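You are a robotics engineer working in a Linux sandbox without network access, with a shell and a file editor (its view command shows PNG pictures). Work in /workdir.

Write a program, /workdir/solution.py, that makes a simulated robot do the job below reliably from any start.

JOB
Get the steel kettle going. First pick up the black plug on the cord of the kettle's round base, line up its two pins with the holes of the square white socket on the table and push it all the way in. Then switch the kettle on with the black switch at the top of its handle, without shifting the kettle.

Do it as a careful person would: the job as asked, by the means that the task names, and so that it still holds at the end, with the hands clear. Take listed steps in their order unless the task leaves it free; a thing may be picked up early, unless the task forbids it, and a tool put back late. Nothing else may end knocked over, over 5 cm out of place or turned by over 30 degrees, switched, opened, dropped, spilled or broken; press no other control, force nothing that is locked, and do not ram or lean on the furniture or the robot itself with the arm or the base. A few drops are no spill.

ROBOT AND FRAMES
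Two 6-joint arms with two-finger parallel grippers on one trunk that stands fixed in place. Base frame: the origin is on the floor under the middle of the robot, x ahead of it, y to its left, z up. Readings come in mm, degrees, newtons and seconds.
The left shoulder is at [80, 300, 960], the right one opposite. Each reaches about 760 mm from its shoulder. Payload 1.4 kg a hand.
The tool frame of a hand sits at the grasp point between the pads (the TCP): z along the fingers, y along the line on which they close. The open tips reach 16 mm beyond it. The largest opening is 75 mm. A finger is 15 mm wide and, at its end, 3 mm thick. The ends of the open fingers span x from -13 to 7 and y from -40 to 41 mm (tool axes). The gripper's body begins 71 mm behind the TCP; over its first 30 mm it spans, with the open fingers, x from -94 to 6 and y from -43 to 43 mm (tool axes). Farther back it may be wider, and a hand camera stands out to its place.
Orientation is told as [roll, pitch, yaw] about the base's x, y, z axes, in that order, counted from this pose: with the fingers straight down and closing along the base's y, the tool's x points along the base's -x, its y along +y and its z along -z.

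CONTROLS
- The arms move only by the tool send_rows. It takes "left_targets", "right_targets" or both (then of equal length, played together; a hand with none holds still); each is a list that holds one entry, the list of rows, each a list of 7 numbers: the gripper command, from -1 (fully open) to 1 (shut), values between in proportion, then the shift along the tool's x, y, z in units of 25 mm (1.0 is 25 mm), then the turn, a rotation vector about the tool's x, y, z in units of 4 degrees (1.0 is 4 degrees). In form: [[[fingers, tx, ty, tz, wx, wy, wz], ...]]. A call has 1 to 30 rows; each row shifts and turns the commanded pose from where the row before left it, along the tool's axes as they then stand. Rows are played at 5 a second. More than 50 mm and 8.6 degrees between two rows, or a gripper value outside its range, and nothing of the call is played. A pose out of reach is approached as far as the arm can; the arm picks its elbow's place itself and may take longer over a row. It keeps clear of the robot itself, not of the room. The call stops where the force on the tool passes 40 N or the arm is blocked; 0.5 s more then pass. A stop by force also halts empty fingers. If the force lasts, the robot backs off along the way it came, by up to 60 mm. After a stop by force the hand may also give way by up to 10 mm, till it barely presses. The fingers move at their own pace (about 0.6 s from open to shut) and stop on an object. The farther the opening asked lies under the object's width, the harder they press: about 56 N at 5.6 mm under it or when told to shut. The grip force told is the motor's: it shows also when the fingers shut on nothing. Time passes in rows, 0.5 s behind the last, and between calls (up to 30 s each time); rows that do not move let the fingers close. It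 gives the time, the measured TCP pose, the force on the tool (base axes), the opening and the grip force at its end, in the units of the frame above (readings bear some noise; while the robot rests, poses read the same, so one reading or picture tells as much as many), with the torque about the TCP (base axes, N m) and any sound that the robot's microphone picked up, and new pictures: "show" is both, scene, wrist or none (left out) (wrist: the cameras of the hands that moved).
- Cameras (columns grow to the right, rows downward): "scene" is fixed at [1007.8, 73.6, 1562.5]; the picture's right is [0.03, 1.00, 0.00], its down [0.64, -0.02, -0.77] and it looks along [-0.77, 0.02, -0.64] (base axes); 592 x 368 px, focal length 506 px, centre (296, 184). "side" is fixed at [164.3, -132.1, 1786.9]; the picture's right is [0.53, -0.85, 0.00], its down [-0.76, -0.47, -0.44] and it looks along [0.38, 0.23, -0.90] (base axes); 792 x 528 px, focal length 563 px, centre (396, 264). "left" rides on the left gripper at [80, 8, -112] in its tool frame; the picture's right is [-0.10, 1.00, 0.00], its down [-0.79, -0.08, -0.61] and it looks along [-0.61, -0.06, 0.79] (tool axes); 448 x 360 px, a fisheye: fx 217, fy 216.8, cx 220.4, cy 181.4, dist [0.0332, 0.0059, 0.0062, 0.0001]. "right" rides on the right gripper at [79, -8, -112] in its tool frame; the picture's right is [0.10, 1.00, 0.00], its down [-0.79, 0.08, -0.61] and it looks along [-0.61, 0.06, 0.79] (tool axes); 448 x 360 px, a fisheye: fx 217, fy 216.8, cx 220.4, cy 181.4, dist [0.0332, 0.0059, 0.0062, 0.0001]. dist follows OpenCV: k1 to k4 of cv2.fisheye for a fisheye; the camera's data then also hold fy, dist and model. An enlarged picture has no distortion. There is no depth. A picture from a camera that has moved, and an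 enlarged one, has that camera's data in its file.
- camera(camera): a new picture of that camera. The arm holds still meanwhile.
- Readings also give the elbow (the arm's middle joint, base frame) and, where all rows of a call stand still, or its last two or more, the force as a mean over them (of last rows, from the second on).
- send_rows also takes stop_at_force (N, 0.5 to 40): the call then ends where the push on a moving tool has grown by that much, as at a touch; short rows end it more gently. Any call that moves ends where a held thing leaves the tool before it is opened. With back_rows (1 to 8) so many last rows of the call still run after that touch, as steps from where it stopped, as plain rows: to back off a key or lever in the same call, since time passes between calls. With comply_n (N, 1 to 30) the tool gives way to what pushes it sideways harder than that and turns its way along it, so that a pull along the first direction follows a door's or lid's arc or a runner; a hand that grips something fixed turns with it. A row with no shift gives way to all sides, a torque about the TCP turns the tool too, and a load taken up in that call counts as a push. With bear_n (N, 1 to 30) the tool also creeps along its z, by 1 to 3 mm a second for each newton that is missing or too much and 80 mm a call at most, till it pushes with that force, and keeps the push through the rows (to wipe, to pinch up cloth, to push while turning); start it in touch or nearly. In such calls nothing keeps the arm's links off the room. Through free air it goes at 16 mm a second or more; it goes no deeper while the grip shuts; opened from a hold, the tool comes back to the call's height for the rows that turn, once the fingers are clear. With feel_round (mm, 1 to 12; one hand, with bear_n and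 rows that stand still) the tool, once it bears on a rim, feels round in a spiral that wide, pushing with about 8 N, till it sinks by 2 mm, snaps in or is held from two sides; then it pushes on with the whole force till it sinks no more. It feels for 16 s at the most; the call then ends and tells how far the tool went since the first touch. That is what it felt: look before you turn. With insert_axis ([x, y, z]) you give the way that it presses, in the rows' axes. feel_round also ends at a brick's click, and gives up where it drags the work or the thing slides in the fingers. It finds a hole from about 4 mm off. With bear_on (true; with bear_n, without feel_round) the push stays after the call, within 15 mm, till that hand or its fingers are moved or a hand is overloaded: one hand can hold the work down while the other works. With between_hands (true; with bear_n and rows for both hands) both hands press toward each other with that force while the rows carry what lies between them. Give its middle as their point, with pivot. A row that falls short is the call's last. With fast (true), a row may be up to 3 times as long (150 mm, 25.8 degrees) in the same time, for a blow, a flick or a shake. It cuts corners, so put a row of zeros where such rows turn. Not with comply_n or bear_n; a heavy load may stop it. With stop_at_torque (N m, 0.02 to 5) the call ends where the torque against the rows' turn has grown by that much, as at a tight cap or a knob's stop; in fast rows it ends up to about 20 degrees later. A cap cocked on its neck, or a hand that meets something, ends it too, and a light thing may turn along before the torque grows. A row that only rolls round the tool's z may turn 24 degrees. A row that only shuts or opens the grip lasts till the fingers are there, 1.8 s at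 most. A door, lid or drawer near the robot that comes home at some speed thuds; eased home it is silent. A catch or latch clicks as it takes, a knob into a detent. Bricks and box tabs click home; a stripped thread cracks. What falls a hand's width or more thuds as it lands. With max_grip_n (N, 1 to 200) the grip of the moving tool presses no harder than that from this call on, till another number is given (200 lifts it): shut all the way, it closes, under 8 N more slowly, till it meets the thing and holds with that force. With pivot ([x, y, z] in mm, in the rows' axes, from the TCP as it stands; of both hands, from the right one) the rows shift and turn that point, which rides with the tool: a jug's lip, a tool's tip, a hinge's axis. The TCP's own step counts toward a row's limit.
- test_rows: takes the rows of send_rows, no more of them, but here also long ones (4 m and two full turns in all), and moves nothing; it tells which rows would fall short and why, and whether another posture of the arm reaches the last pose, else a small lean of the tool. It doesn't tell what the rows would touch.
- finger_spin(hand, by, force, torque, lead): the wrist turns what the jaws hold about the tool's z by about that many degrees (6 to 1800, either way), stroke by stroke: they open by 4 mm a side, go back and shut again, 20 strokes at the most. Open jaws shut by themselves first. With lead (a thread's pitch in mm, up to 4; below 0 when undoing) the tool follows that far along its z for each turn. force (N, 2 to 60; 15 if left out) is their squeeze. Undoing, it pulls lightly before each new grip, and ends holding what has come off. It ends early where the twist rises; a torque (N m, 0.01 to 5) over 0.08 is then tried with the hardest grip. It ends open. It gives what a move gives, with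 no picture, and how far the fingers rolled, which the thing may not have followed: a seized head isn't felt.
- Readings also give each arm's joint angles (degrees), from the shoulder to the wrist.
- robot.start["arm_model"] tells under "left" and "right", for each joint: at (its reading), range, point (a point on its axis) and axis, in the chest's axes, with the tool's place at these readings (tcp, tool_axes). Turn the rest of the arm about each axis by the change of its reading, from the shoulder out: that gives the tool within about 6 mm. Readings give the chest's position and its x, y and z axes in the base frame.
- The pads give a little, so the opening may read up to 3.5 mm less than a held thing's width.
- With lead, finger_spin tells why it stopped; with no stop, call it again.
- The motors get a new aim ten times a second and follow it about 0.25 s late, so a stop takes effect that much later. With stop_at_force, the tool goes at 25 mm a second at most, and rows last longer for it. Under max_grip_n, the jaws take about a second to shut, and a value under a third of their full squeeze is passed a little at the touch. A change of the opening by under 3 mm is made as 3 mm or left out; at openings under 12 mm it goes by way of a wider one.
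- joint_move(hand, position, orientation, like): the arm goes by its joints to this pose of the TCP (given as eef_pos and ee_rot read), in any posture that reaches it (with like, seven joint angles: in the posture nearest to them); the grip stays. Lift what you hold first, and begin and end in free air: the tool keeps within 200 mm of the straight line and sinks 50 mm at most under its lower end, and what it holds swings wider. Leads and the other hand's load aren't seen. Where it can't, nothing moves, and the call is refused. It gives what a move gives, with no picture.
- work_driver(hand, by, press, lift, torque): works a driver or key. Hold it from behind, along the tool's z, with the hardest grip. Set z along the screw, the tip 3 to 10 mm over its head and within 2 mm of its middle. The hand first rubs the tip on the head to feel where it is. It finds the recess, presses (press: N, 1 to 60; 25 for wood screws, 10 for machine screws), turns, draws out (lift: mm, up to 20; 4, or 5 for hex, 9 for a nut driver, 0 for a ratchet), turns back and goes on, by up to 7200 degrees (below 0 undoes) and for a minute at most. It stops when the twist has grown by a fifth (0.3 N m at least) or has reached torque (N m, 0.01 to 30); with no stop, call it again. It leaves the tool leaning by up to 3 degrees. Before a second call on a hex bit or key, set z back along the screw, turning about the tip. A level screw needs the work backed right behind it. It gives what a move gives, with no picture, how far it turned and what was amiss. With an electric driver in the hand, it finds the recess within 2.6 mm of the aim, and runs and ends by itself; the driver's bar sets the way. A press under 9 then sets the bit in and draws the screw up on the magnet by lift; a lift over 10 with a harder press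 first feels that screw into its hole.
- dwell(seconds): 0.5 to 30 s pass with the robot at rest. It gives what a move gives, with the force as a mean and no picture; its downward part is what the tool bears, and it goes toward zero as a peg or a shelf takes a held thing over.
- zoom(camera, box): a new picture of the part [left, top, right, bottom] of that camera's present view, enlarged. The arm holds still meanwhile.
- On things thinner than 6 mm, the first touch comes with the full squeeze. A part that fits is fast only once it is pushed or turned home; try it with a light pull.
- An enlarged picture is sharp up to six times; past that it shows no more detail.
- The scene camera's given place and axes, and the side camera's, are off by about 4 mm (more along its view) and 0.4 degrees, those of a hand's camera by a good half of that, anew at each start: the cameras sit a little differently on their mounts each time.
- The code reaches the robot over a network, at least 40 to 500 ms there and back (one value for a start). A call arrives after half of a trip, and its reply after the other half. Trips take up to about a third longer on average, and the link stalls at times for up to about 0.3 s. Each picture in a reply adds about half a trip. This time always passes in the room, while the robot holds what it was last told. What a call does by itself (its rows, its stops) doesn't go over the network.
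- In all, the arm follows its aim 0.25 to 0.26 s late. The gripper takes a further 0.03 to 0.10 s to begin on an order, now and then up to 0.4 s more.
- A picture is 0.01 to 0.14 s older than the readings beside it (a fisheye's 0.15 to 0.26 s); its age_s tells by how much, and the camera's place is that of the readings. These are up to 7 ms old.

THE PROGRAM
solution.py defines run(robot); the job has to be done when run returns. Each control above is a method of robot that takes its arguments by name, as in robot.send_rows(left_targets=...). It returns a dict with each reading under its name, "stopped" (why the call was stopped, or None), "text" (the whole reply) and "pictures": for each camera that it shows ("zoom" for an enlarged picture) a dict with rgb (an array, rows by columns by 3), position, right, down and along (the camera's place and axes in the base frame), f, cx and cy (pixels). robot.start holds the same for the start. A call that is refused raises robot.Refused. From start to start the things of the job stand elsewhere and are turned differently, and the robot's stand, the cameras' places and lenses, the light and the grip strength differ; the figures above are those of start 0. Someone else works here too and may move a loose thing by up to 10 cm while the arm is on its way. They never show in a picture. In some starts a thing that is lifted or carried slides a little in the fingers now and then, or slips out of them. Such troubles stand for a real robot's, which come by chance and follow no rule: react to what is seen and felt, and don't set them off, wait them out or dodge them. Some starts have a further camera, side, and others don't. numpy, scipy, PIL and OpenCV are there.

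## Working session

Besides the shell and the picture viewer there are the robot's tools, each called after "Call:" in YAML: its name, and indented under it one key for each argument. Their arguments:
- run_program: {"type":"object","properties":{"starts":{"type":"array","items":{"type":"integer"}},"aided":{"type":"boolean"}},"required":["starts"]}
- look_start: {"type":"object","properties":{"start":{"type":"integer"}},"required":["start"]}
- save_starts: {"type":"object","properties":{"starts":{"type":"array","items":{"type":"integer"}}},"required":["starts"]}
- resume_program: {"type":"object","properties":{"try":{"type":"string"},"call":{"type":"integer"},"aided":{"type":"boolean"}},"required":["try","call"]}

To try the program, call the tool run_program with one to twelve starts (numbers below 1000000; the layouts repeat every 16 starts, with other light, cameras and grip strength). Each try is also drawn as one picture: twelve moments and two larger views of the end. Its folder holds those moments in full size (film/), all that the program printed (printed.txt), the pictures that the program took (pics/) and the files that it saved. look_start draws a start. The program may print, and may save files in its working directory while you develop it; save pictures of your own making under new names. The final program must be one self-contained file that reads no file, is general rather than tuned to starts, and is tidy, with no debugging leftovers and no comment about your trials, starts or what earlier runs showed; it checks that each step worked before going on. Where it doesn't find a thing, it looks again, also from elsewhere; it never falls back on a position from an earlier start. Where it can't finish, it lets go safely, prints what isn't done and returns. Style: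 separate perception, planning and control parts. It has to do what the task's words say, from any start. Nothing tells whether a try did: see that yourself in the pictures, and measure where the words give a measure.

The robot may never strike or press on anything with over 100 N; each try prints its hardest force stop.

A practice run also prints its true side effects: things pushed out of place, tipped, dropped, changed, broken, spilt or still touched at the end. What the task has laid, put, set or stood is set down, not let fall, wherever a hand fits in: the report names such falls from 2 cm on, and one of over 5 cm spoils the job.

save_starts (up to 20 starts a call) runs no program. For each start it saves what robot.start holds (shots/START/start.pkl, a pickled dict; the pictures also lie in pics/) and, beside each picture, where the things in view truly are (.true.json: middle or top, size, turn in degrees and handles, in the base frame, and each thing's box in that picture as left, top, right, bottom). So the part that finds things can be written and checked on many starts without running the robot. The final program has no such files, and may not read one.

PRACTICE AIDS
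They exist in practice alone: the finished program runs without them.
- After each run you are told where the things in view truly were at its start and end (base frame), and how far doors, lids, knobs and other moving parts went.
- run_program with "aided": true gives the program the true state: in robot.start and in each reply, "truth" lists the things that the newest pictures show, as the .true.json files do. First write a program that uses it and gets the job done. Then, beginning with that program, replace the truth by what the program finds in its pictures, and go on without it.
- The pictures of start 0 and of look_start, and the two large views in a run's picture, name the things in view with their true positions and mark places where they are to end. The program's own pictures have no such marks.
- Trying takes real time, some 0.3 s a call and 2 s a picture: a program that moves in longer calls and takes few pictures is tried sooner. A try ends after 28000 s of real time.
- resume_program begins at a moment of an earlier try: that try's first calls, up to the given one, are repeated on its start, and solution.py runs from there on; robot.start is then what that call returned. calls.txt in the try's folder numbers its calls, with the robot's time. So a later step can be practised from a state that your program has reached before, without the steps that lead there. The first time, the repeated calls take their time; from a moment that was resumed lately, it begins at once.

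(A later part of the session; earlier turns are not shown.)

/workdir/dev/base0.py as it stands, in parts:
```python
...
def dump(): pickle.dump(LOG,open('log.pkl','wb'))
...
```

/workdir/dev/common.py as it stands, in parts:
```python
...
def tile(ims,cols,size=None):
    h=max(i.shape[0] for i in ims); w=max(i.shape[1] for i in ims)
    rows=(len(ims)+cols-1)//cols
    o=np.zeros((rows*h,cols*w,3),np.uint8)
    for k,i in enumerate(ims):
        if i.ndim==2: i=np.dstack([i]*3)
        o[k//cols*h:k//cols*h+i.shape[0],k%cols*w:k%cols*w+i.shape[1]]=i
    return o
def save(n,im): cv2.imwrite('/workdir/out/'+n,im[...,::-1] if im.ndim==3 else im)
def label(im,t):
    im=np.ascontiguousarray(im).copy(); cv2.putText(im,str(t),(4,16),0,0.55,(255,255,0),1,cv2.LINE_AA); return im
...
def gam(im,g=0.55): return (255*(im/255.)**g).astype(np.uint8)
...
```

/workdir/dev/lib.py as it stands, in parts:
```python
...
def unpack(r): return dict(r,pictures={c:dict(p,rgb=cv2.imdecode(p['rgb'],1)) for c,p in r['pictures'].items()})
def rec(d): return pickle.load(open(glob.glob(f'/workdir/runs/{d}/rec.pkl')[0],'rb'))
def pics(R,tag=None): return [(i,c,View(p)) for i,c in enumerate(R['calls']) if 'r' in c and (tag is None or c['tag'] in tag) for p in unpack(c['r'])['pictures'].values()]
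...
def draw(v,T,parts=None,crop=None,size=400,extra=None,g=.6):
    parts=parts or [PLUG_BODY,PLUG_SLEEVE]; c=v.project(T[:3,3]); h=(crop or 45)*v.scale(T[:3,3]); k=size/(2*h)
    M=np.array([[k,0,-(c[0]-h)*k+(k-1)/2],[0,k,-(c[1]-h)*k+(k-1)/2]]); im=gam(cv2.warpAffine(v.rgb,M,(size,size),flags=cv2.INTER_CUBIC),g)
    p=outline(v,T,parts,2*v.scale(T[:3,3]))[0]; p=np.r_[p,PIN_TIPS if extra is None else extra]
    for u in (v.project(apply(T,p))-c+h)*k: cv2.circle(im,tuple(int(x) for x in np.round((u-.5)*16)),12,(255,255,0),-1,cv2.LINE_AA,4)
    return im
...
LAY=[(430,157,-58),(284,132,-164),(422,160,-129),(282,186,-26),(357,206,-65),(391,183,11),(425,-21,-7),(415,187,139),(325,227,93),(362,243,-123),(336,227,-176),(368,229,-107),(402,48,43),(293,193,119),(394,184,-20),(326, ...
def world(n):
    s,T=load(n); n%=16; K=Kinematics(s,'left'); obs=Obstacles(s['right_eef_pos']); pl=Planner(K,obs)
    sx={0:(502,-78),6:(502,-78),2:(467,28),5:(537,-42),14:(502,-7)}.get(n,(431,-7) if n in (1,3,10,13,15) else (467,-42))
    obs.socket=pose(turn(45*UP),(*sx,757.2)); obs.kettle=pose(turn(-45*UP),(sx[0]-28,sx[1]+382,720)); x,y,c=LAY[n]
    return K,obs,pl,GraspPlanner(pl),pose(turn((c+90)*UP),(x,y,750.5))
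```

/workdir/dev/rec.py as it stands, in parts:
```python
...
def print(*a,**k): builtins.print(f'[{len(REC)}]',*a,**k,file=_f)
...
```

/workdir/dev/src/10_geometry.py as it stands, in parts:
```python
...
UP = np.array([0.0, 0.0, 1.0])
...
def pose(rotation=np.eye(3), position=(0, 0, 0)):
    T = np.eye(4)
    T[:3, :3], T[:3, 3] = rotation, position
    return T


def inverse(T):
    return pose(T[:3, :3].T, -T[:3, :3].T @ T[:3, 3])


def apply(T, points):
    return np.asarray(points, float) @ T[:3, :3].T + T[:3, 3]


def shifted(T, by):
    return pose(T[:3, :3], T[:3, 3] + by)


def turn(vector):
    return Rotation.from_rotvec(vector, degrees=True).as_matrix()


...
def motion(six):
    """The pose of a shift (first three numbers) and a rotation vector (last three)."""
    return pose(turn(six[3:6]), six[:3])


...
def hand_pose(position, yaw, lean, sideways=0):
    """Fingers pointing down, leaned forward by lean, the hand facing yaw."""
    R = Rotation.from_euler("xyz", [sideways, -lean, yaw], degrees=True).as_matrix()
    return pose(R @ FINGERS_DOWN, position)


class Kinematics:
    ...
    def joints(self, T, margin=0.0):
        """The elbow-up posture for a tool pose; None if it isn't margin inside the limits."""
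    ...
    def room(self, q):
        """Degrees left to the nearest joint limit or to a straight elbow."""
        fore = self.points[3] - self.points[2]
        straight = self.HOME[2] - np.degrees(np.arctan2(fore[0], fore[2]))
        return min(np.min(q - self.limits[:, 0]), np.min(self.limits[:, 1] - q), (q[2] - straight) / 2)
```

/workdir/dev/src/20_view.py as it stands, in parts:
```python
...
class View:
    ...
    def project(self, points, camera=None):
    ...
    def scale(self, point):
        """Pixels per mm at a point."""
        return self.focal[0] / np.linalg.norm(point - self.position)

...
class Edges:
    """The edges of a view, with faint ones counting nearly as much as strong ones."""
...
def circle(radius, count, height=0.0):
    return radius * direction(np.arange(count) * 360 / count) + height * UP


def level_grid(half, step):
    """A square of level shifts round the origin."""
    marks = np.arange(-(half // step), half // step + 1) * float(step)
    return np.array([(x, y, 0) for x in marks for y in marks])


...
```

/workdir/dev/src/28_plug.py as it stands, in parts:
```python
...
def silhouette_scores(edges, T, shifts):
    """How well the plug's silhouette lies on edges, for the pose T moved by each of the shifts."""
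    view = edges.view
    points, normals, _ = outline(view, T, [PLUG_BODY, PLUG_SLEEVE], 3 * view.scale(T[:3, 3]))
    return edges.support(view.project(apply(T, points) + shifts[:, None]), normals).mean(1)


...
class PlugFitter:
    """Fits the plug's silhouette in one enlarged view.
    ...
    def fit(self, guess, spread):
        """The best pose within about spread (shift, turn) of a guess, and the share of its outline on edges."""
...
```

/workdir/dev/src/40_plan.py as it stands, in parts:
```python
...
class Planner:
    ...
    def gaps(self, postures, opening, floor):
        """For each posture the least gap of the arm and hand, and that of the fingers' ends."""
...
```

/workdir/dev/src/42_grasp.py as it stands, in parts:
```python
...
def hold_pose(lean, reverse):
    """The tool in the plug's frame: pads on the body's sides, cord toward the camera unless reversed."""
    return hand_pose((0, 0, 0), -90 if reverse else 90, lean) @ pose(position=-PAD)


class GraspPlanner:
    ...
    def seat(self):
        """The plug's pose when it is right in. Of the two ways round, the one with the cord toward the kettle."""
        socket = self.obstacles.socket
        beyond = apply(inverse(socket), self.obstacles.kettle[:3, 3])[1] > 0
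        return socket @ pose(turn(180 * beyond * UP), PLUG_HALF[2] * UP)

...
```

Call:
run_program:
  starts: [160,161,162,166,169,170]
  aided: true

```text
start 160: the program crashed; ended at 2190 s after 1286 calls; force stops 0; side effects: none; picture: runs/015_start160/film.png
truly, at the start (base frame, mm): kettle base plug middle [430.0, 157.0, 741.0], turned 32.0 degrees; socket middle [502.0, -78.0, 746.0], turned -135.0 degrees; kettle switch middle [543.0, 235.0, 922.0], turned to -0.0 degrees (shut 0.0, open 12.0); kettle lid middle [476.0, 303.0, 923.0], turned to -0.0 degrees (shut 0.0, open 85.0); teaspoon middle [288.0, 249.0, 727.0], turned -129.0 degrees; steel kettle middle [489.0, 289.0, 831.0], turned -45.0 degrees; kettle base middle [474.0, 304.0, 733.0], turned -135.0 degrees; sponge middle [237.0, 124.0, 736.0]; kettle base cord middle [465.0, 129.0, 740.0]; small purple bottle cap middle [534.0, 470.0, 786.0], turned -135.0 degrees; small purple bottle middle [534.0, 470.0, 755.0], turned -135.0 degrees; small blue stapler arm middle [668.0, 237.0, 741.0], turned to -0.0 degrees (shut 0.0, open 13.0); small blue stapler middle [668.0, 237.0, 730.0], turned -100.0 degrees; sugar box lid middle [633.0, 46.0, 786.0], turned -127.0 degrees; sugar box middle [633.0, 46.0, 754.0], turned -127.0 degrees
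truly, at the end (base frame, mm): kettle base plug middle [439.0, 82.0, 738.0], turned 94.0 degrees; socket middle [502.0, -78.0, 746.0], turned -135.0 degrees; kettle switch middle [543.0, 235.0, 922.0], turned to -0.0 degrees (shut 0.0, open 12.0); kettle lid middle [476.0, 303.0, 923.0], turned to -0.0 degrees (shut 0.0, open 85.0); steel kettle middle [489.0, 289.0, 831.0], turned -45.0 degrees; kettle base cord middle [496.0, 134.0, 739.0]; kettle base middle [474.0, 304.0, 733.0], turned -135.0 degrees; teaspoon middle [288.0, 249.0, 727.0], turned -129.0 degrees; sponge middle [237.0, 124.0, 736.0]; sugar box lid middle [633.0, 46.0, 786.0], turned -127.0 degrees; sugar box middle [633.0, 46.0, 754.0], turned -127.0 degrees; small blue stapler arm middle [668.0, 237.0, 741.0], turned to -0.0 degrees (shut 0.0, open 13.0); small blue stapler middle [668.0, 237.0, 730.0], turned -100.0 degrees; small purple bottle cap middle [534.0, 470.0, 786.0], turned -135.0 degrees; small purple bottle middle [534.0, 470.0, 755.0], turned -135.0 degrees; black mesh pen cup middle [746.0, 159.0, 769.0], turned -135.0 degrees
truly, parts that move: kettle switch turns from 0 (shut) to 12 (open) degrees: -0 at the start, -0 to -0 on the way, -0 at the end; kettle lid turns from 0 (shut) to 85 (open) degrees: -0 at the start, -0 to -0 on the way, -0 at the end; small blue stapler arm turns from 0 (shut) to 13 (open) degrees: -0 at the start, -0 to -0 on the way, -0 at the end; steel stapler arm turns from 0 (shut) to 13 (open) degrees: -0 at the start, -0 to -0 on the way, -0 at the end
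Traceback (most recent call last):
  File "solution.py", line 1510, in run
    try: _run(Recorder(robot))
         ~~~~^^^^^^^^^^^^^^^^^
  File "solution.py", line 1479, in run
    Plugger(arm, scout).plug_in()
    ~~~~~~~~~~~~~~~~~~~~~~~~~~~^^
  File "solution.py", line 1230, in plug_in
    plug = self.inspect() if self.entered() else self.scout.find_plug(self.last)
                                                 ~~~~~~~~~~~~~~~~~~~~^^^^^^^^^^^
  File "solution.py", line 1169, in find_plug
    for place in self.spot_plug(last):
                 ~~~~~~~~~~~~~~^^^^^^
  File "solution.py", line 1187, in spot_plug
    plug, score = recognise_plug(self.arm.close_up(place, 60), place)
                  ~~~~~~~~~~~~~~^^^^^^^^^^^^^^^^^^^^^^^^^^^^^^^^^^^^^
  File "solution.py", line 650, in recognise_plug
    poses, scores = spot_plugs(view, place[None], 16, UPRIGHT)
                    ~~~~~~~~~~^^^^^^^^^^^^^^^^^^^^^^^^^^^^^^^^
  File "solution.py", line 587, in spot_plugs
    scores = silhouette_scores(edges, pose(rotation, cell), shifts) * black
             ~~~~~~~~~~~~~~~~~^^^^^^^^^^^^^^^^^^^^^^^^^^^^^^^^^^^^^
  File "solution.py", line 568, in silhouette_scores
    points, normals, _ = outline(view, T, [PLUG_BODY, PLUG_SLEEVE], 3 * view.scale(T[:3, 3]))
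                         ~~~~~~~^^^^^^^^^^^^^^^^^^^^^^^^^^^^^^^^^^^^^^^^^^^^^^^^^^^^^^^^^^^^^
  File "solution.py", line 294, in outline
    t = ((at - run[e]) / (run[e + 1] - run[e]))[:, None]
                          ~~~^^^^^^^
IndexError: index 19 is out of bounds for axis 0 with size 19

start 161: the program ran to its end; ended at 197 s after 147 calls; force stops 0; side effects: none; picture: runs/015_start161/film.png
truly, at the start (base frame, mm): kettle base plug middle [284.0, 132.0, 741.0], turned -74.0 degrees; socket middle [431.0, -7.0, 746.0], turned -135.0 degrees; kettle switch middle [472.0, 305.0, 922.0], turned to -0.0 degrees (shut 0.0, open 12.0); steel kettle middle [418.0, 359.0, 831.0], turned -45.0 degrees; kettle lid middle [405.0, 374.0, 923.0], turned to -0.0 degrees (shut 0.0, open 85.0); small blue stapler arm middle [598.0, 308.0, 741.0], turned to -0.0 degrees (shut 0.0, open 13.0); small blue stapler middle [598.0, 308.0, 730.0], turned -100.0 degrees; kettle base middle [403.0, 375.0, 733.0], turned -135.0 degrees; sugar box lid middle [562.0, 117.0, 786.0], turned -127.0 degrees; black mesh pen cup middle [675.0, 230.0, 769.0], turned -135.0 degrees; sugar box middle [562.0, 117.0, 754.0], turned -127.0 degrees; kettle base cord middle [331.0, 175.0, 730.0]; small pink-lidded box lid middle [700.0, 403.0, 761.0], turned -163.0 degrees; small pink-lidded box middle [700.0, 403.0, 741.0], turned -163.0 degrees; teaspoon middle [218.0, 320.0, 727.0], turned -129.0 degrees; patterned mug middle [620.0, 585.0, 763.0], turned -20.0 degrees
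truly, at the end (base frame, mm): kettle base plug middle [431.0, -7.0, 760.0], turned -135.0 degrees; socket middle [431.0, -7.0, 746.0], turned -135.0 degrees; kettle switch middle [472.0, 307.0, 917.0], turned to 12.0 degrees (shut 0.0, open 12.0); kettle lid middle [405.0, 373.0, 923.0], turned to -0.0 degrees (shut 0.0, open 85.0); steel kettle middle [419.0, 359.0, 831.0], turned -45.0 degrees; kettle base middle [403.0, 374.0, 733.0], turned -135.0 degrees; small purple bottle cap middle [463.0, 541.0, 786.0], turned -135.0 degrees; kettle base cord middle [398.0, 147.0, 732.0]; small blue stapler arm middle [598.0, 308.0, 741.0], turned to -0.0 degrees (shut 0.0, open 13.0); sugar box lid middle [562.0, 117.0, 786.0], turned -127.0 degrees; small purple bottle middle [463.0, 541.0, 755.0], turned -135.0 degrees; teaspoon middle [218.0, 320.0, 727.0], turned -129.0 degrees; small blue stapler middle [598.0, 308.0, 730.0], turned -100.0 degrees; sugar box middle [562.0, 117.0, 754.0], turned -127.0 degrees; black mesh pen cup middle [675.0, 230.0, 769.0], turned -135.0 degrees; sponge middle [166.0, 194.0, 736.0]
truly, parts that move: kettle switch turns from 0 (shut) to 12 (open) degrees: -0 at the start, -0 to 12 on the way, 12 at the end; kettle lid turns from 0 (shut) to 85 (open) degrees: -0 at the start, -0 to -0 on the way, -0 at the end; small blue stapler arm turns from 0 (shut) to 13 (open) degrees: -0 at the start, -0 to -0 on the way, -0 at the end

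start 162: the program ran to its end; ended at 163 s after 117 calls; force stops 0; side effects: none; picture: runs/015_start162/film.png
truly, at the start (base frame, mm): kettle base plug middle [422.0, 160.0, 741.0], turned -39.0 degrees; socket middle [467.0, 28.0, 746.0], turned -135.0 degrees; kettle switch middle [508.0, 341.0, 922.0], turned to -0.0 degrees (shut 0.0, open 12.0); kettle lid middle [440.0, 409.0, 923.0], turned to -0.0 degrees (shut 0.0, open 85.0); teaspoon middle [253.0, 355.0, 727.0], turned -129.0 degrees; steel kettle middle [454.0, 395.0, 831.0], turned -45.0 degrees; sponge middle [202.0, 230.0, 736.0]; kettle base cord middle [419.0, 195.0, 730.0]; kettle base middle [438.0, 410.0, 733.0], turned -135.0 degrees; sugar box lid middle [598.0, 152.0, 786.0], turned -127.0 degrees; small purple bottle cap middle [499.0, 576.0, 786.0], turned -135.0 degrees; sugar box middle [598.0, 152.0, 754.0], turned -127.0 degrees; small blue stapler arm middle [633.0, 343.0, 741.0], turned to -0.0 degrees (shut 0.0, open 13.0); small purple bottle middle [499.0, 576.0, 755.0], turned -135.0 degrees; small blue stapler middle [633.0, 343.0, 730.0], turned -100.0 degrees; black mesh pen cup middle [711.0, 265.0, 769.0], turned -135.0 degrees
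truly, at the end (base frame, mm): kettle base plug middle [467.0, 28.0, 760.0], turned -135.0 degrees; socket middle [467.0, 28.0, 746.0], turned -135.0 degrees; kettle switch middle [507.0, 342.0, 917.0], turned to 12.0 degrees (shut 0.0, open 12.0); kettle lid middle [440.0, 409.0, 923.0], turned to -0.0 degrees (shut 0.0, open 85.0); steel kettle middle [454.0, 394.0, 831.0], turned -45.0 degrees; kettle base middle [438.0, 410.0, 733.0], turned -135.0 degrees; small purple bottle cap middle [499.0, 576.0, 786.0], turned -135.0 degrees; small blue stapler arm middle [633.0, 343.0, 741.0], turned to -0.0 degrees (shut 0.0, open 13.0); sugar box lid middle [598.0, 152.0, 786.0], turned -127.0 degrees; kettle base cord middle [415.0, 173.0, 735.0]; small purple bottle middle [499.0, 576.0, 755.0], turned -135.0 degrees; small blue stapler middle [633.0, 343.0, 730.0], turned -100.0 degrees; teaspoon middle [253.0, 355.0, 727.0], turned -129.0 degrees; sugar box middle [598.0, 152.0, 754.0], turned -127.0 degrees; black mesh pen cup middle [711.0, 265.0, 769.0], turned -135.0 degrees; small pink-lidded box lid middle [735.0, 438.0, 761.0], turned -163.0 degrees
truly, parts that move: kettle switch turns from 0 (shut) to 12 (open) degrees: -0 at the start, -0 to 12 on the way, 12 at the end; kettle lid turns from 0 (shut) to 85 (open) degrees: -0 at the start, -0 to -0 on the way, -0 at the end; small blue stapler arm turns from 0 (shut) to 13 (open) degrees: -0 at the start, -0 to -0 on the way, -0 at the end

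start 166: the program ran to its end; ended at 1783 s after 1217 calls; force stops 0; side effects: none; picture: runs/015_start166/film.png
truly, at the start (base frame, mm): kettle base plug middle [425.0, -21.0, 741.0], turned 83.0 degrees; socket middle [502.0, -78.0, 746.0], turned -135.0 degrees; kettle switch middle [543.0, 235.0, 922.0], turned to -0.0 degrees (shut 0.0, open 12.0); kettle lid middle [476.0, 303.0, 923.0], turned to -0.0 degrees (shut 0.0, open 85.0); teaspoon middle [288.0, 249.0, 727.0], turned -129.0 degrees; steel kettle middle [489.0, 289.0, 831.0], turned -45.0 degrees; kettle base middle [474.0, 304.0, 733.0], turned -135.0 degrees; sponge middle [237.0, 124.0, 736.0]; small purple bottle cap middle [534.0, 470.0, 786.0], turned -135.0 degrees; kettle base cord middle [475.0, 98.0, 731.0]; small purple bottle middle [534.0, 470.0, 755.0], turned -135.0 degrees; small blue stapler arm middle [668.0, 237.0, 741.0], turned to -0.0 degrees (shut 0.0, open 13.0); small blue stapler middle [668.0, 237.0, 730.0], turned -100.0 degrees; sugar box lid middle [633.0, 46.0, 786.0], turned -127.0 degrees; sugar box middle [633.0, 46.0, 754.0], turned -127.0 degrees
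truly, at the end (base frame, mm): kettle base plug middle [427.0, 14.0, 736.0], turned 111.0 degrees; socket middle [502.0, -78.0, 746.0], turned -135.0 degrees; kettle switch middle [543.0, 235.0, 922.0], turned to -0.0 degrees (shut 0.0, open 12.0); small purple bottle cap middle [534.0, 470.0, 786.0], turned -135.0 degrees; small purple bottle middle [534.0, 470.0, 755.0], turned -135.0 degrees; sugar box lid middle [633.0, 46.0, 786.0], turned -127.0 degrees; kettle lid middle [476.0, 303.0, 923.0], turned to -0.0 degrees (shut 0.0, open 85.0); sugar box middle [633.0, 46.0, 754.0], turned -127.0 degrees; kettle base cord middle [470.0, 120.0, 748.0]
truly, parts that move: kettle switch turns from 0 (shut) to 12 (open) degrees: -0 at the start, -0 to -0 on the way, -0 at the end; kettle lid turns from 0 (shut) to 85 (open) degrees: -0 at the start, -0 to -0 on the way, -0 at the end; small blue stapler arm turns from 0 (shut) to 13 (open) degrees: -0 at the start, -0 to -0 on the way, -0 at the end; steel stapler arm turns from 0 (shut) to 13 (open) degrees: -0 at the start, -0 to -0 on the way, -0 at the end

start 169: the program ran to its end; ended at 181 s after 136 calls; force stops 0; side effects: none; picture: runs/015_start169/film.png
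truly, at the start (base frame, mm): kettle base plug middle [362.0, 243.0, 741.0], turned -33.0 degrees; socket middle [467.0, -42.0, 746.0], turned -135.0 degrees; kettle switch middle [508.0, 270.0, 922.0], turned to -0.0 degrees (shut 0.0, open 12.0); kettle lid middle [440.0, 338.0, 923.0], turned to -0.0 degrees (shut 0.0, open 85.0); steel kettle middle [454.0, 324.0, 831.0], turned -45.0 degrees; teaspoon middle [253.0, 284.0, 727.0], turned -129.0 degrees; kettle base cord middle [355.0, 180.0, 749.0]; kettle base middle [438.0, 339.0, 733.0], turned -135.0 degrees; sponge middle [202.0, 159.0, 736.0]; small purple bottle cap middle [499.0, 506.0, 786.0], turned -135.0 degrees; small purple bottle middle [499.0, 506.0, 755.0], turned -135.0 degrees; small blue stapler arm middle [633.0, 273.0, 741.0], turned to -0.0 degrees (shut 0.0, open 13.0); small blue stapler middle [633.0, 272.0, 730.0], turned -100.0 degrees; sugar box lid middle [598.0, 81.0, 786.0], turned -127.0 degrees; sugar box middle [598.0, 81.0, 754.0], turned -127.0 degrees; black mesh pen cup middle [711.0, 194.0, 769.0], turned -135.0 degrees
truly, at the end (base frame, mm): kettle base plug middle [467.0, -42.0, 760.0], turned -135.0 degrees; socket middle [467.0, -42.0, 746.0], turned -135.0 degrees; kettle switch middle [507.0, 271.0, 917.0], turned to 12.0 degrees (shut 0.0, open 12.0); kettle lid middle [441.0, 338.0, 923.0], turned to -0.0 degrees (shut 0.0, open 85.0); steel kettle middle [454.0, 324.0, 831.0], turned -44.0 degrees; kettle base middle [438.0, 339.0, 733.0], turned -134.0 degrees; small purple bottle cap middle [499.0, 506.0, 786.0], turned -135.0 degrees; small blue stapler arm middle [633.0, 273.0, 741.0], turned to -0.0 degrees (shut 0.0, open 13.0); kettle base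 cord middle [412.0, 103.0, 740.0]; sugar box lid middle [598.0, 81.0, 786.0], turned -127.0 degrees; small purple bottle middle [499.0, 506.0, 755.0], turned -135.0 degrees; small blue stapler middle [633.0, 272.0, 730.0], turned -100.0 degrees; teaspoon middle [253.0, 284.0, 727.0], turned -129.0 degrees; sugar box middle [598.0, 81.0, 754.0], turned -127.0 degrees; black mesh pen cup middle [711.0, 194.0, 769.0], turned -135.0 degrees; small pink-lidded box lid middle [735.0, 368.0, 761.0], turned -163.0 degrees
truly, parts that move: kettle switch turns from 0 (shut) to 12 (open) degrees: -0 at the start, -0 to 12 on the way, 12 at the end; kettle lid turns from 0 (shut) to 85 (open) degrees: -0 at the start, -0 to -0 on the way, -0 at the end; small blue stapler arm turns from 0 (shut) to 13 (open) degrees: -0 at the start, -0 to -0 on the way, -0 at the end

start 170: the program ran to its end; ended at 189 s after 111 calls; force stops 0; side effects: none; picture: runs/015_start170/film.png
truly, at the start (base frame, mm): kettle base plug middle [336.0, 227.0, 741.0], turned -86.0 degrees; socket middle [431.0, -7.0, 746.0], turned -135.0 degrees; kettle switch middle [472.0, 305.0, 922.0], turned to -0.0 degrees (shut 0.0, open 12.0); kettle lid middle [405.0, 374.0, 923.0], turned to -0.0 degrees (shut 0.0, open 85.0); steel kettle middle [418.0, 359.0, 831.0], turned -45.0 degrees; small blue stapler arm middle [598.0, 308.0, 741.0], turned to -0.0 degrees (shut 0.0, open 13.0); small blue stapler middle [598.0, 308.0, 730.0], turned -100.0 degrees; kettle base middle [403.0, 375.0, 733.0], turned -135.0 degrees; sugar box lid middle [562.0, 117.0, 786.0], turned -127.0 degrees; black mesh pen cup middle [675.0, 230.0, 769.0], turned -135.0 degrees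; kettle base cord middle [346.0, 208.0, 729.0]; sugar box middle [562.0, 117.0, 754.0], turned -127.0 degrees; small pink-lidded box lid middle [700.0, 403.0, 761.0], turned -163.0 degrees; small pink-lidded box middle [700.0, 403.0, 741.0], turned -163.0 degrees; teaspoon middle [218.0, 320.0, 727.0], turned -129.0 degrees; patterned mug middle [620.0, 585.0, 763.0], turned -20.0 degrees
truly, at the end (base frame, mm): kettle base plug middle [431.0, -7.0, 760.0], turned -135.0 degrees; socket middle [431.0, -7.0, 746.0], turned -135.0 degrees; kettle switch middle [472.0, 306.0, 917.0], turned to 12.0 degrees (shut 0.0, open 12.0); kettle lid middle [405.0, 373.0, 923.0], turned to -0.0 degrees (shut 0.0, open 85.0); steel kettle middle [418.0, 359.0, 831.0], turned -45.0 degrees; kettle base middle [403.0, 374.0, 733.0], turned -135.0 degrees; small purple bottle cap middle [463.0, 541.0, 786.0], turned -135.0 degrees; small blue stapler arm middle [598.0, 308.0, 741.0], turned to -0.0 degrees (shut 0.0, open 13.0); sugar box lid middle [562.0, 117.0, 786.0], turned -127.0 degrees; kettle base cord middle [385.0, 141.0, 733.0]; small purple bottle middle [463.0, 541.0, 755.0], turned -135.0 degrees; small blue stapler middle [598.0, 308.0, 730.0], turned -100.0 degrees; teaspoon middle [218.0, 320.0, 727.0], turned -129.0 degrees; sugar box middle [562.0, 117.0, 754.0], turned -127.0 degrees; black mesh pen cup middle [675.0, 230.0, 769.0], turned -135.0 degrees; small pink-lidded box lid middle [700.0, 403.0, 761.0], turned -163.0 degrees
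truly, parts that move: kettle switch turns from 0 (shut) to 12 (open) degrees: -0 at the start, -0 to 12 on the way, 12 at the end; kettle lid turns from 0 (shut) to 85 (open) degrees: -0 at the start, -0 to -0 on the way, -0 at the end; small blue stapler arm turns from 0 (shut) to 13 (open) degrees: -0 at the start, -0 to -0 on the way, -0 at the end
```

```bash
cd /workdir/dev && python sm.py '015_*'
```

```text
015_start160 | cal 4 | cal 7 | cand 0.85 v0.85 v0.95 v0.93 | grasp False lean 10 | held 35.5 [-0.5 -0.4 0.7 -1.1 1. -0.6] | carried 75 lean 10 pad [0.1 -0.1 -0.8] sag [0. -0. -0.6 0.8 -0.2 0.3] | cand 0.63 0.74 0.61 0.71 0.66 0.71 0.81 v0.82 0.73 0.79 0.71 0.65 0.63 0.6 ..64 | [168]Trying again: the plug was not found. | cand 0.63 0.74 0.64 0.64 0.7 0.72 0.8 v0.81 0.72 0.67 0.71 0.65 0.66 0.68 ..67 | [286]Trying again: the plug was not found. | cand 0.76 v0.7 0.45 0.12 0.61 0.69 0.73 0.78 v0.8 0.71 0.73 0.7 0.64 0.61 ..68 | [406]Trying again: the plug was not found. | cand 0.61 0.75 0.65 0.62 0.66 0.74 0.78 v0.8 0.73 0.78 0.71 0.66 0.64 0.57 ..67 | [524]Trying again: the plug was not found. | cand 0.61 0.74 0.59 0.65 0.74 0.59 0.82 v0.77 0.76 0.7 0.71 0.67 0.64 0.58 ..64 | [636]Trying again: the plug was not found. | cand 0.74 0.63 0.57 0.67 0.7 0.66 0.78 v0.79 v0.73 0.67 0.59 0.7 0.68 0.63 ..69 | [758]Trying again: the plug was not found. | cand 0.6 0.72 0.57 0.68 0.66 0.67 0.75 v0.76 v0.77 0.66 0.42 0.72 0.65 0.63 ..68 | [878]Trying again: the plug was not found. | cand 0.73 0.59 0.6 0.63 0.69 0.64 0.76 0.71 0.74 0.7 0.65 0.62 0.59 0.67 ..66 | [994]Trying again: the plug was not found. | cand 0.74 0.62 0.53 0.63 0.61 0.69 0.78 v0.8 0.78 0.74 0.72 0.64 0.65 0.57 ..64 | [1106]Trying again: the plug was not found. | cand 0.62 0.73 0.58 0.63 0.66 0.71 0.79 v0.81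 0.77 0.72 0.66 0.67 0.64 0.57 ..69 | [1228]Trying again: the plug was not found. | cand 0.62 0.78 v0.7 0.3 0.73 0.68 0.59 0.82 v0.78 0.79 0.75 0.73 0.64 0.64 ..29 | [1286]Traceback (most recent call last): |  File "solution.py", line 1510, in run |  try: _run(Recorder(robot)) |  ~~~~^^^^^^^^^^^^^^^^^ |  File "solution.py", line 1479, in run |  Plugger(arm, scout).plug_in() |  ~~~~~~~~~~~~~~~~~~~~~~~~~~~^^ |  File "solution.py", line 1230, in plug_in |  plug = self.inspect() if self.entered() else self.scout.find_plug(self.last) |  ~~~~~~~~~~~~~~~~~~~~^^^^^^^^^^^ |  File "solution.py", line 1169, in find_plug |  for place in self.spot_plug(last): |  ~~~~~~~~~~~~~~^^^^^^ |  File "solution.py", line 1187, in spot_plug |  plug, score = recognise_plug(self.arm.close_up(place, 60), place) |  ~~~~~~~~~~~~~~^^^^^^^^^^^^^^^^^^^^^^^^^^^^^^^^^^^^^ |  File "solution.py", line 650, in recognise_plug |  poses, scores = spot_plugs(view, place[None], 16, UPRIGHT) |  ~~~~~~~~~~^^^^^^^^^^^^^^^^^^^^^^^^^^^^^^^^ |  File "solution.py", line 587, in spot_plugs |  scores = silhouette_scores(edges, pose(rotation, cell), shifts) * black |  ~~~~~~~~~~~~~~~~~^^^^^^^^^^^^^^^^^^^^^^^^^^^^^^^^^^^^^ |  File "solution.py", line 568, in silhouette_scores |  points, normals, _ = outline(view, T, [PLUG_BODY, PLUG_SLEEVE], 3 * view.scale(T[:3, 3])) |  ~~~~~~~^^^^^^^^^^^^^^^^^^^^^^^^^^^^^^^^^^^^^^^^^^^^^^^^^^^^^^^^^^^^^ |  File "solution.py", line 294, in outline |  t = ((at - run[e]) / (run[e + 1] - run[e]))[:, None] |  ~~~^^^^^^^ | []IndexError: index 19 is out of bounds for axis 0 with size 19 |  | cpu 907.0364130759999
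015_start161 | cal 4 | cal 7 | cand 0.7 0.25 0.31 0.92 v0.9 v0.89 | grasp True lean 3 | held 35.3 [1.8 0.6 2.6 -0.9 0.9 0.3] | [54]Trying again: stopped in row 7 (left hand): the held thing left the tool; the commanded pose is now the measur | cand 0.9 v0.91 v0.91 | grasp True lean 3 | held 35.3 [1.8 0. 2.1 -1.1 1.6 -0. ] | carried 134 lean 11 pad [-1.9 -1.1 7.2] sag [0.1 -0.4 -0.1 -1.3 -0.4 -0.2] | pecks 3 | push 24 snap sight [0. 0.5 -19.8] [0.3 0.4 0. ] | press 9 | [147]The plug is in and the kettle's lamp is lit. | cpu 21.626756155
015_start162 | cal 4 | cal 7 | cand 0.93 v0.92 v0.88 | grasp True lean 27 | held 35.2 [0.9 1.2 0.7 -1.6 -0.7 0.1] | carried 135 lean 28 pad [-0.8 -1.2 -1.1] sag [0.1 -0.4 -0.7 -1.1 -0.8 0.1] | pecks 2 | push 20 snap sight [0.1 0.3 -18.6] [0.8 -0.1 -0.1] | press 11 | [117]The plug is in and the kettle's lamp is lit. | cpu 9.732780807
015_start166 | cal 4 | cal 7 | cand 0.96 v0.9 v0.91 | grasp False lean 10 | held 35.3 [-0.1 1.9 2. -0.1 1. -0.7] | carried 75 lean 8 pad [0.7 -1.8 -1.7] sag [-0.4 -0.2 -0.2 0.6 0.1 0. ] | cand 0.49 0.65 0.47 0.63 0.63 0.68 0.71 0.72 0.68 0.59 0.49 0.47 0.5 0.56 ..60 | [160]Trying again: the plug was not found. | cand 0.44 0.65 0.4 0.56 0.68 0.65 0.71 0.62 0.69 0.56 0.46 0.47 0.49 0.59 ..60 | [265]Trying again: the plug was not found. | cand 0.52 0.68 0.43 0.62 0.65 0.55 0.73 0.71 0.61 0.52 0.45 0.5 0.5 0.68 ..60 | [370]Trying again: the plug was not found. | cand 0.64 0.54 0.65 0.56 0.54 0.69 0.74 0.7 0.66 0.57 0.46 0.48 0.5 0.57 ..60 | [475]Trying again: the plug was not found. | cand 0.65 0.67 0.4 0.61 0.69 0.61 0.74 0.61 0.66 0.59 0.51 0.5 0.52 0.57 ..60 | [580]Trying again: the plug was not found. | cand 0.47 0.51 0.65 0.62 0.58 0.67 0.73 0.74 0.61 0.55 0.48 0.5 0.54 0.56 ..60 | [685]Trying again: the plug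 was not found. | cand 0.65 0.49 0.48 0.61 0.53 0.64 0.76 v0.74 0.75 0.63 0.62 0.43 0.47 0.47 ..61 | [792]Trying again: the plug was not found. | cand 0.5 0.63 0.47 0.61 0.65 0.53 0.73 0.6 0.7 0.57 0.5 0.47 0.5 0.57 ..60 | [897]Trying again: the plug was not found. | cand 0.58 0.54 0.47 0.68 0.56 0.64 0.74 0.61 0.72 0.6 0.47 0.5 0.53 0.6 ..60 | [1002]Trying again: the plug was not found. | cand 0.63 0.49 0.49 0.6 0.53 0.67 0.7 0.7 0.64 0.63 0.5 0.49 0.49 0.55 ..60 | [1107]Trying again: the plug was not found. | cand 0.45 0.64 0.54 0.57 0.53 0.62 0.74 0.7 0.63 0.6 0.46 0.46 0.54 0.58 ..60 | [1212]Trying again: the plug was not found. | [1217]Not done: the plug is not in the socket and the kettle is not switched on (the plug did not go in). | cpu 888.2555852720001
015_start169 | cal 6 | cal 9 | cand 0.65 0.41 0.41 0.59 0.66 0.39 0.7 0.62 0.61 0.87 v0.92 v0.9 | grasp True lean 39 | held 35.2 [0.6 0.7 -0.9 -0.1 0.6 -0.3] | carried 135 lean 28 pad [-0.5 -2.1 2.5] sag [0.5 -0.6 -0.7 -2.4 -1. 0.3] | pecks 1 | push 20 snap sight [0.1 0.3 -18.5] [0.8 -0. -0.1] | press 7 | [136]The plug is in and the kettle's lamp is lit. | cpu 20.702634366999998
015_start170 | cal 4 | cal 7 | cand 0.8 v0.86 v0.88 | grasp True lean 27 | held 35.3 [0.5 -0.3 1.1 -0.6 0.3 0.1] | carried 135 lean 27 pad [-0.7 0. -1. ] sag [0.4 -0.2 -0.8 -1.5 -0.7 0.5] | pecks 2 | push 20 snap sight [0. 0.1 -19.3] [0.1 0.2 0.1] | press 4 | [111]The plug is in and the kettle's lamp is lit. | cpu 9.363463196
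```

```bash
cd /workdir/dev && cat > t.py <<'E'
from lib import *
ims=[]
for d in ('015_start160','015_start166'):
    R=rec(d); k=[i for i,c in enumerate(R['calls']) if c['tag']=='down'][0]
    R['calls']=R['calls'][:k+130]; R['extra']['fits']=[f for f in R['extra']['fits'] if f[0]<k+130]; pickle.dump(R,open(f'/workdir/runs/{d}/rec.pkl','wb'))
    P=pics(R); a=[p for p in P if p[1]['tag']=='tile'][:1]+[p for p in P if p[0]<k][-2:]+[p for p in P if p[0]>k][:5]
    for i,c,v in a:
        t=[t for t in c['r']['truth'] if t['name']=='kettle base plug']
        ims.append(label(gam(cv2.resize(v.rgb,(390,390),interpolation=cv2.INTER_AREA),.7),f"{i} {c['tag']} {t and (t[0]['centre'],t[0]['yaw'],t[0]['tilt'])}".replace('.0','')))
save('a.png',tile(ims,4))
E
python t.py; rm -rf ../runs/015_start16[06]/pics; df -h /workdir | tail -1
```

```text
/dev/vda        252G  2.6G   79G   4% /
```

View /workdir/out/a.png

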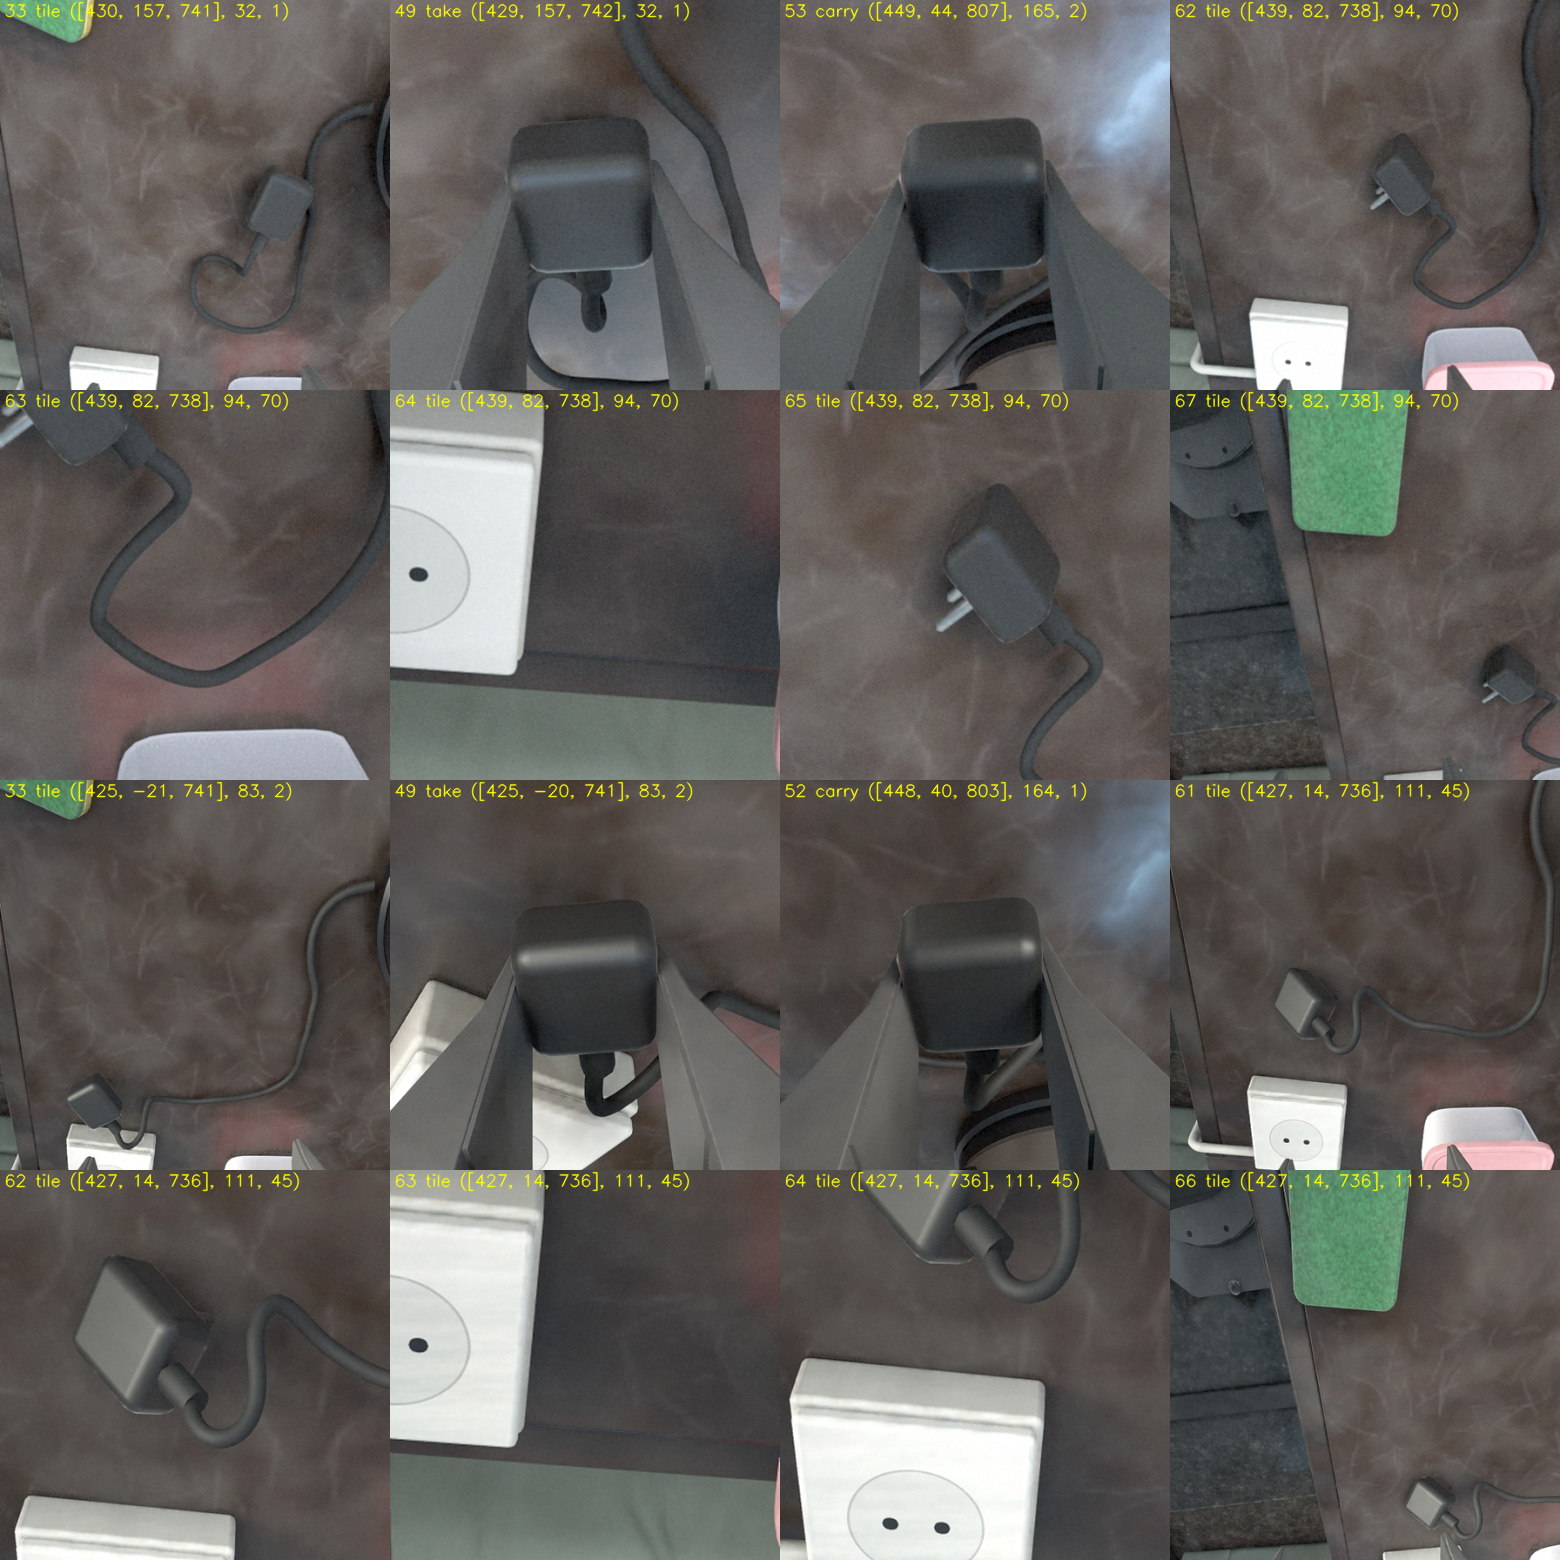

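```bash
cd /workdir/dev && sed -i "s/^def world(n):/def world(n,side='left'):/; s/n%=16; K=Kinematics(s,'left'); obs=Obstacles(s\['right_eef_pos'\])/n%=16; K=Kinematics(s,side); obs=Obstacles(s['right_eef_pos'] if side=='left' else (285,505,1030))/" lib.py && cat > t.py <<'E'
from lib import *
for n in range(16):
    K,obs,pl,gp,P=world(n,'right')
    for rev in (False,True):
        r=[]
        for lean in range(-40,46,10):
            H=hold_pose(lean,rev); o=[]
            for T in (P,gp.seat()):
                best=None
                for off in ((0,10,-10,20,-20) if T is P else (0,)):
                    qs=[K.joints(shifted(T@pose(turn(off*UP))@H,h*UP),5) for h in (0,66 if T is P else 47)]
                    if all(q is not None for q in qs): best=(off,min(K.room(q) for q in qs),pl.gaps(np.array(qs),58,720)[0].min()); break
                o.append(best)
            if all(o): r.append(f'{lean}:'+(f'({o[0][0]})' if o[0][0] else '')+f'{o[0][1]:.0f},{o[1][1]:.0f}/{min(o[0][2],o[1][2]):.0f}')
        if r: print(n,'B' if rev else 'A',' '.join(r))
E
python t.py
```

```text
0 A 40:(-20)15,28/24
0 B -40:(-10)8,26/9 -30:(-10)8,24/19
1 A 0:10,24/27 10:22,26/0 20:30,27/-21 30:36,27/-35 40:41,24/-36
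1 B -40:(-10)6,23/-37 -30:(-10)6,26/-26 -20:(-20)15,27/-16 -10:(-20)13,27/-2 0:(-20)9,26/16 10:(-20)6,23/35
2 A 30:19,9/37 40:31,7/33
3 A -30:(20)19,8/-28 -20:(20)17,15/-18 -10:(20)13,20/-4 0:(20)6,23/14 20:(-20)9,27/33 30:(-10)7,27/37 40:(-10)9,24/33
3 B -40:(-10)8,23/9 -30:(-10)10,26/19 -20:(-10)9,27/27 -10:(-10)7,27/35 0:(-20)8,26/43 20:(20)7,18/-27 30:(20)14,13/-42 40:(20)18,6/-36
4 A 30:(-20)12,27/5 40:11,28/13
4 B -40:(10)7,27/9
6 A 0:(-20)7,14/41
6 B -10:(-10)7,18/16 0:20,15/24 10:29,11/30 20:35,6/35
9 A 40:21,28/18
10 A 40:(10)14,24/6
11 A 30:(-10)6,27/8 40:23,28/16
12 B 10:22,17/33 20:32,12/31
13 A -30:(10)13,8/19 -20:(10)12,15/27 -10:(10)9,20/35
13 B 20:8,18/40 30:19,13/37 40:26,6/33
15 A -30:(10)18,8/19 -20:12,15/27 -10:19,20/35 0:24,24/43 10:26,26/42 20:28,27/40 30:29,27/37 40:29,24/11
15 B -40:28,23/-19 -30:29,26/-9 -20:29,27/10 -10:26,27/28 0:23,26/43 10:19,23/42 20:14,18/40 30:9,13/37 40:(10)15,6/19
```

```bash
cd /workdir/dev && cat > t.py <<'E'
from lib import *
R=rec('010_start7'); ims=[]
hold=inverse(inverse(hand_pose((0,-5,8),90,27))@motion(np.array([0,-2.8,-3,-0.8,0,0])))
for i,c,v in pics(R,('over',)):
    if i not in (60,63,66): continue
    G=pose(turn(-135*UP),(466,-41,792)); k=v.scale(G[:3,3]); e=Edges(v,.7*k,.7*k,.04)
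    sh=np.concatenate([(level_grid(30,1.5)+d*UP)@v.pose[:3,:3].T for d in (-15,0,15)]); s=silhouette_scores(e,G,sh)
    T,sc=PlugFitter(v,G[:3,3]).fit(shifted(G,sh[s.argmax()]),(5,5,3,3,3,3)); tool=T@hold
    side=np.sign(apply(inverse(tool),v.position)[1]); X,Z=np.meshgrid(np.arange(-45,30,1/7),np.arange(-35,40,1/7))
    uv=v.project(apply(tool,np.dstack([X,X*0+side*19.5,Z]))).astype(np.float32)-.5
    im=gam(cv2.remap(v.rgb,uv[...,0],uv[...,1],cv2.INTER_CUBIC),.5); im=np.clip((im.astype(int)-70)*2.2,0,255).astype(np.uint8)
    for x in range(-40,30,10):
        for z in range(-30,40,10): cv2.circle(im,((x+45)*7,(z+35)*7),4 if x==z==0 else 2,(255,255,0),-1)
    ims.append(label(im,f'{i} {sc:.2f}')); ims.append(draw(v,T,size=525,crop=55))
save('a.png',tile(ims[::2]+ims[1::2],3))
E
python t.py
```

```text
(no output)
```

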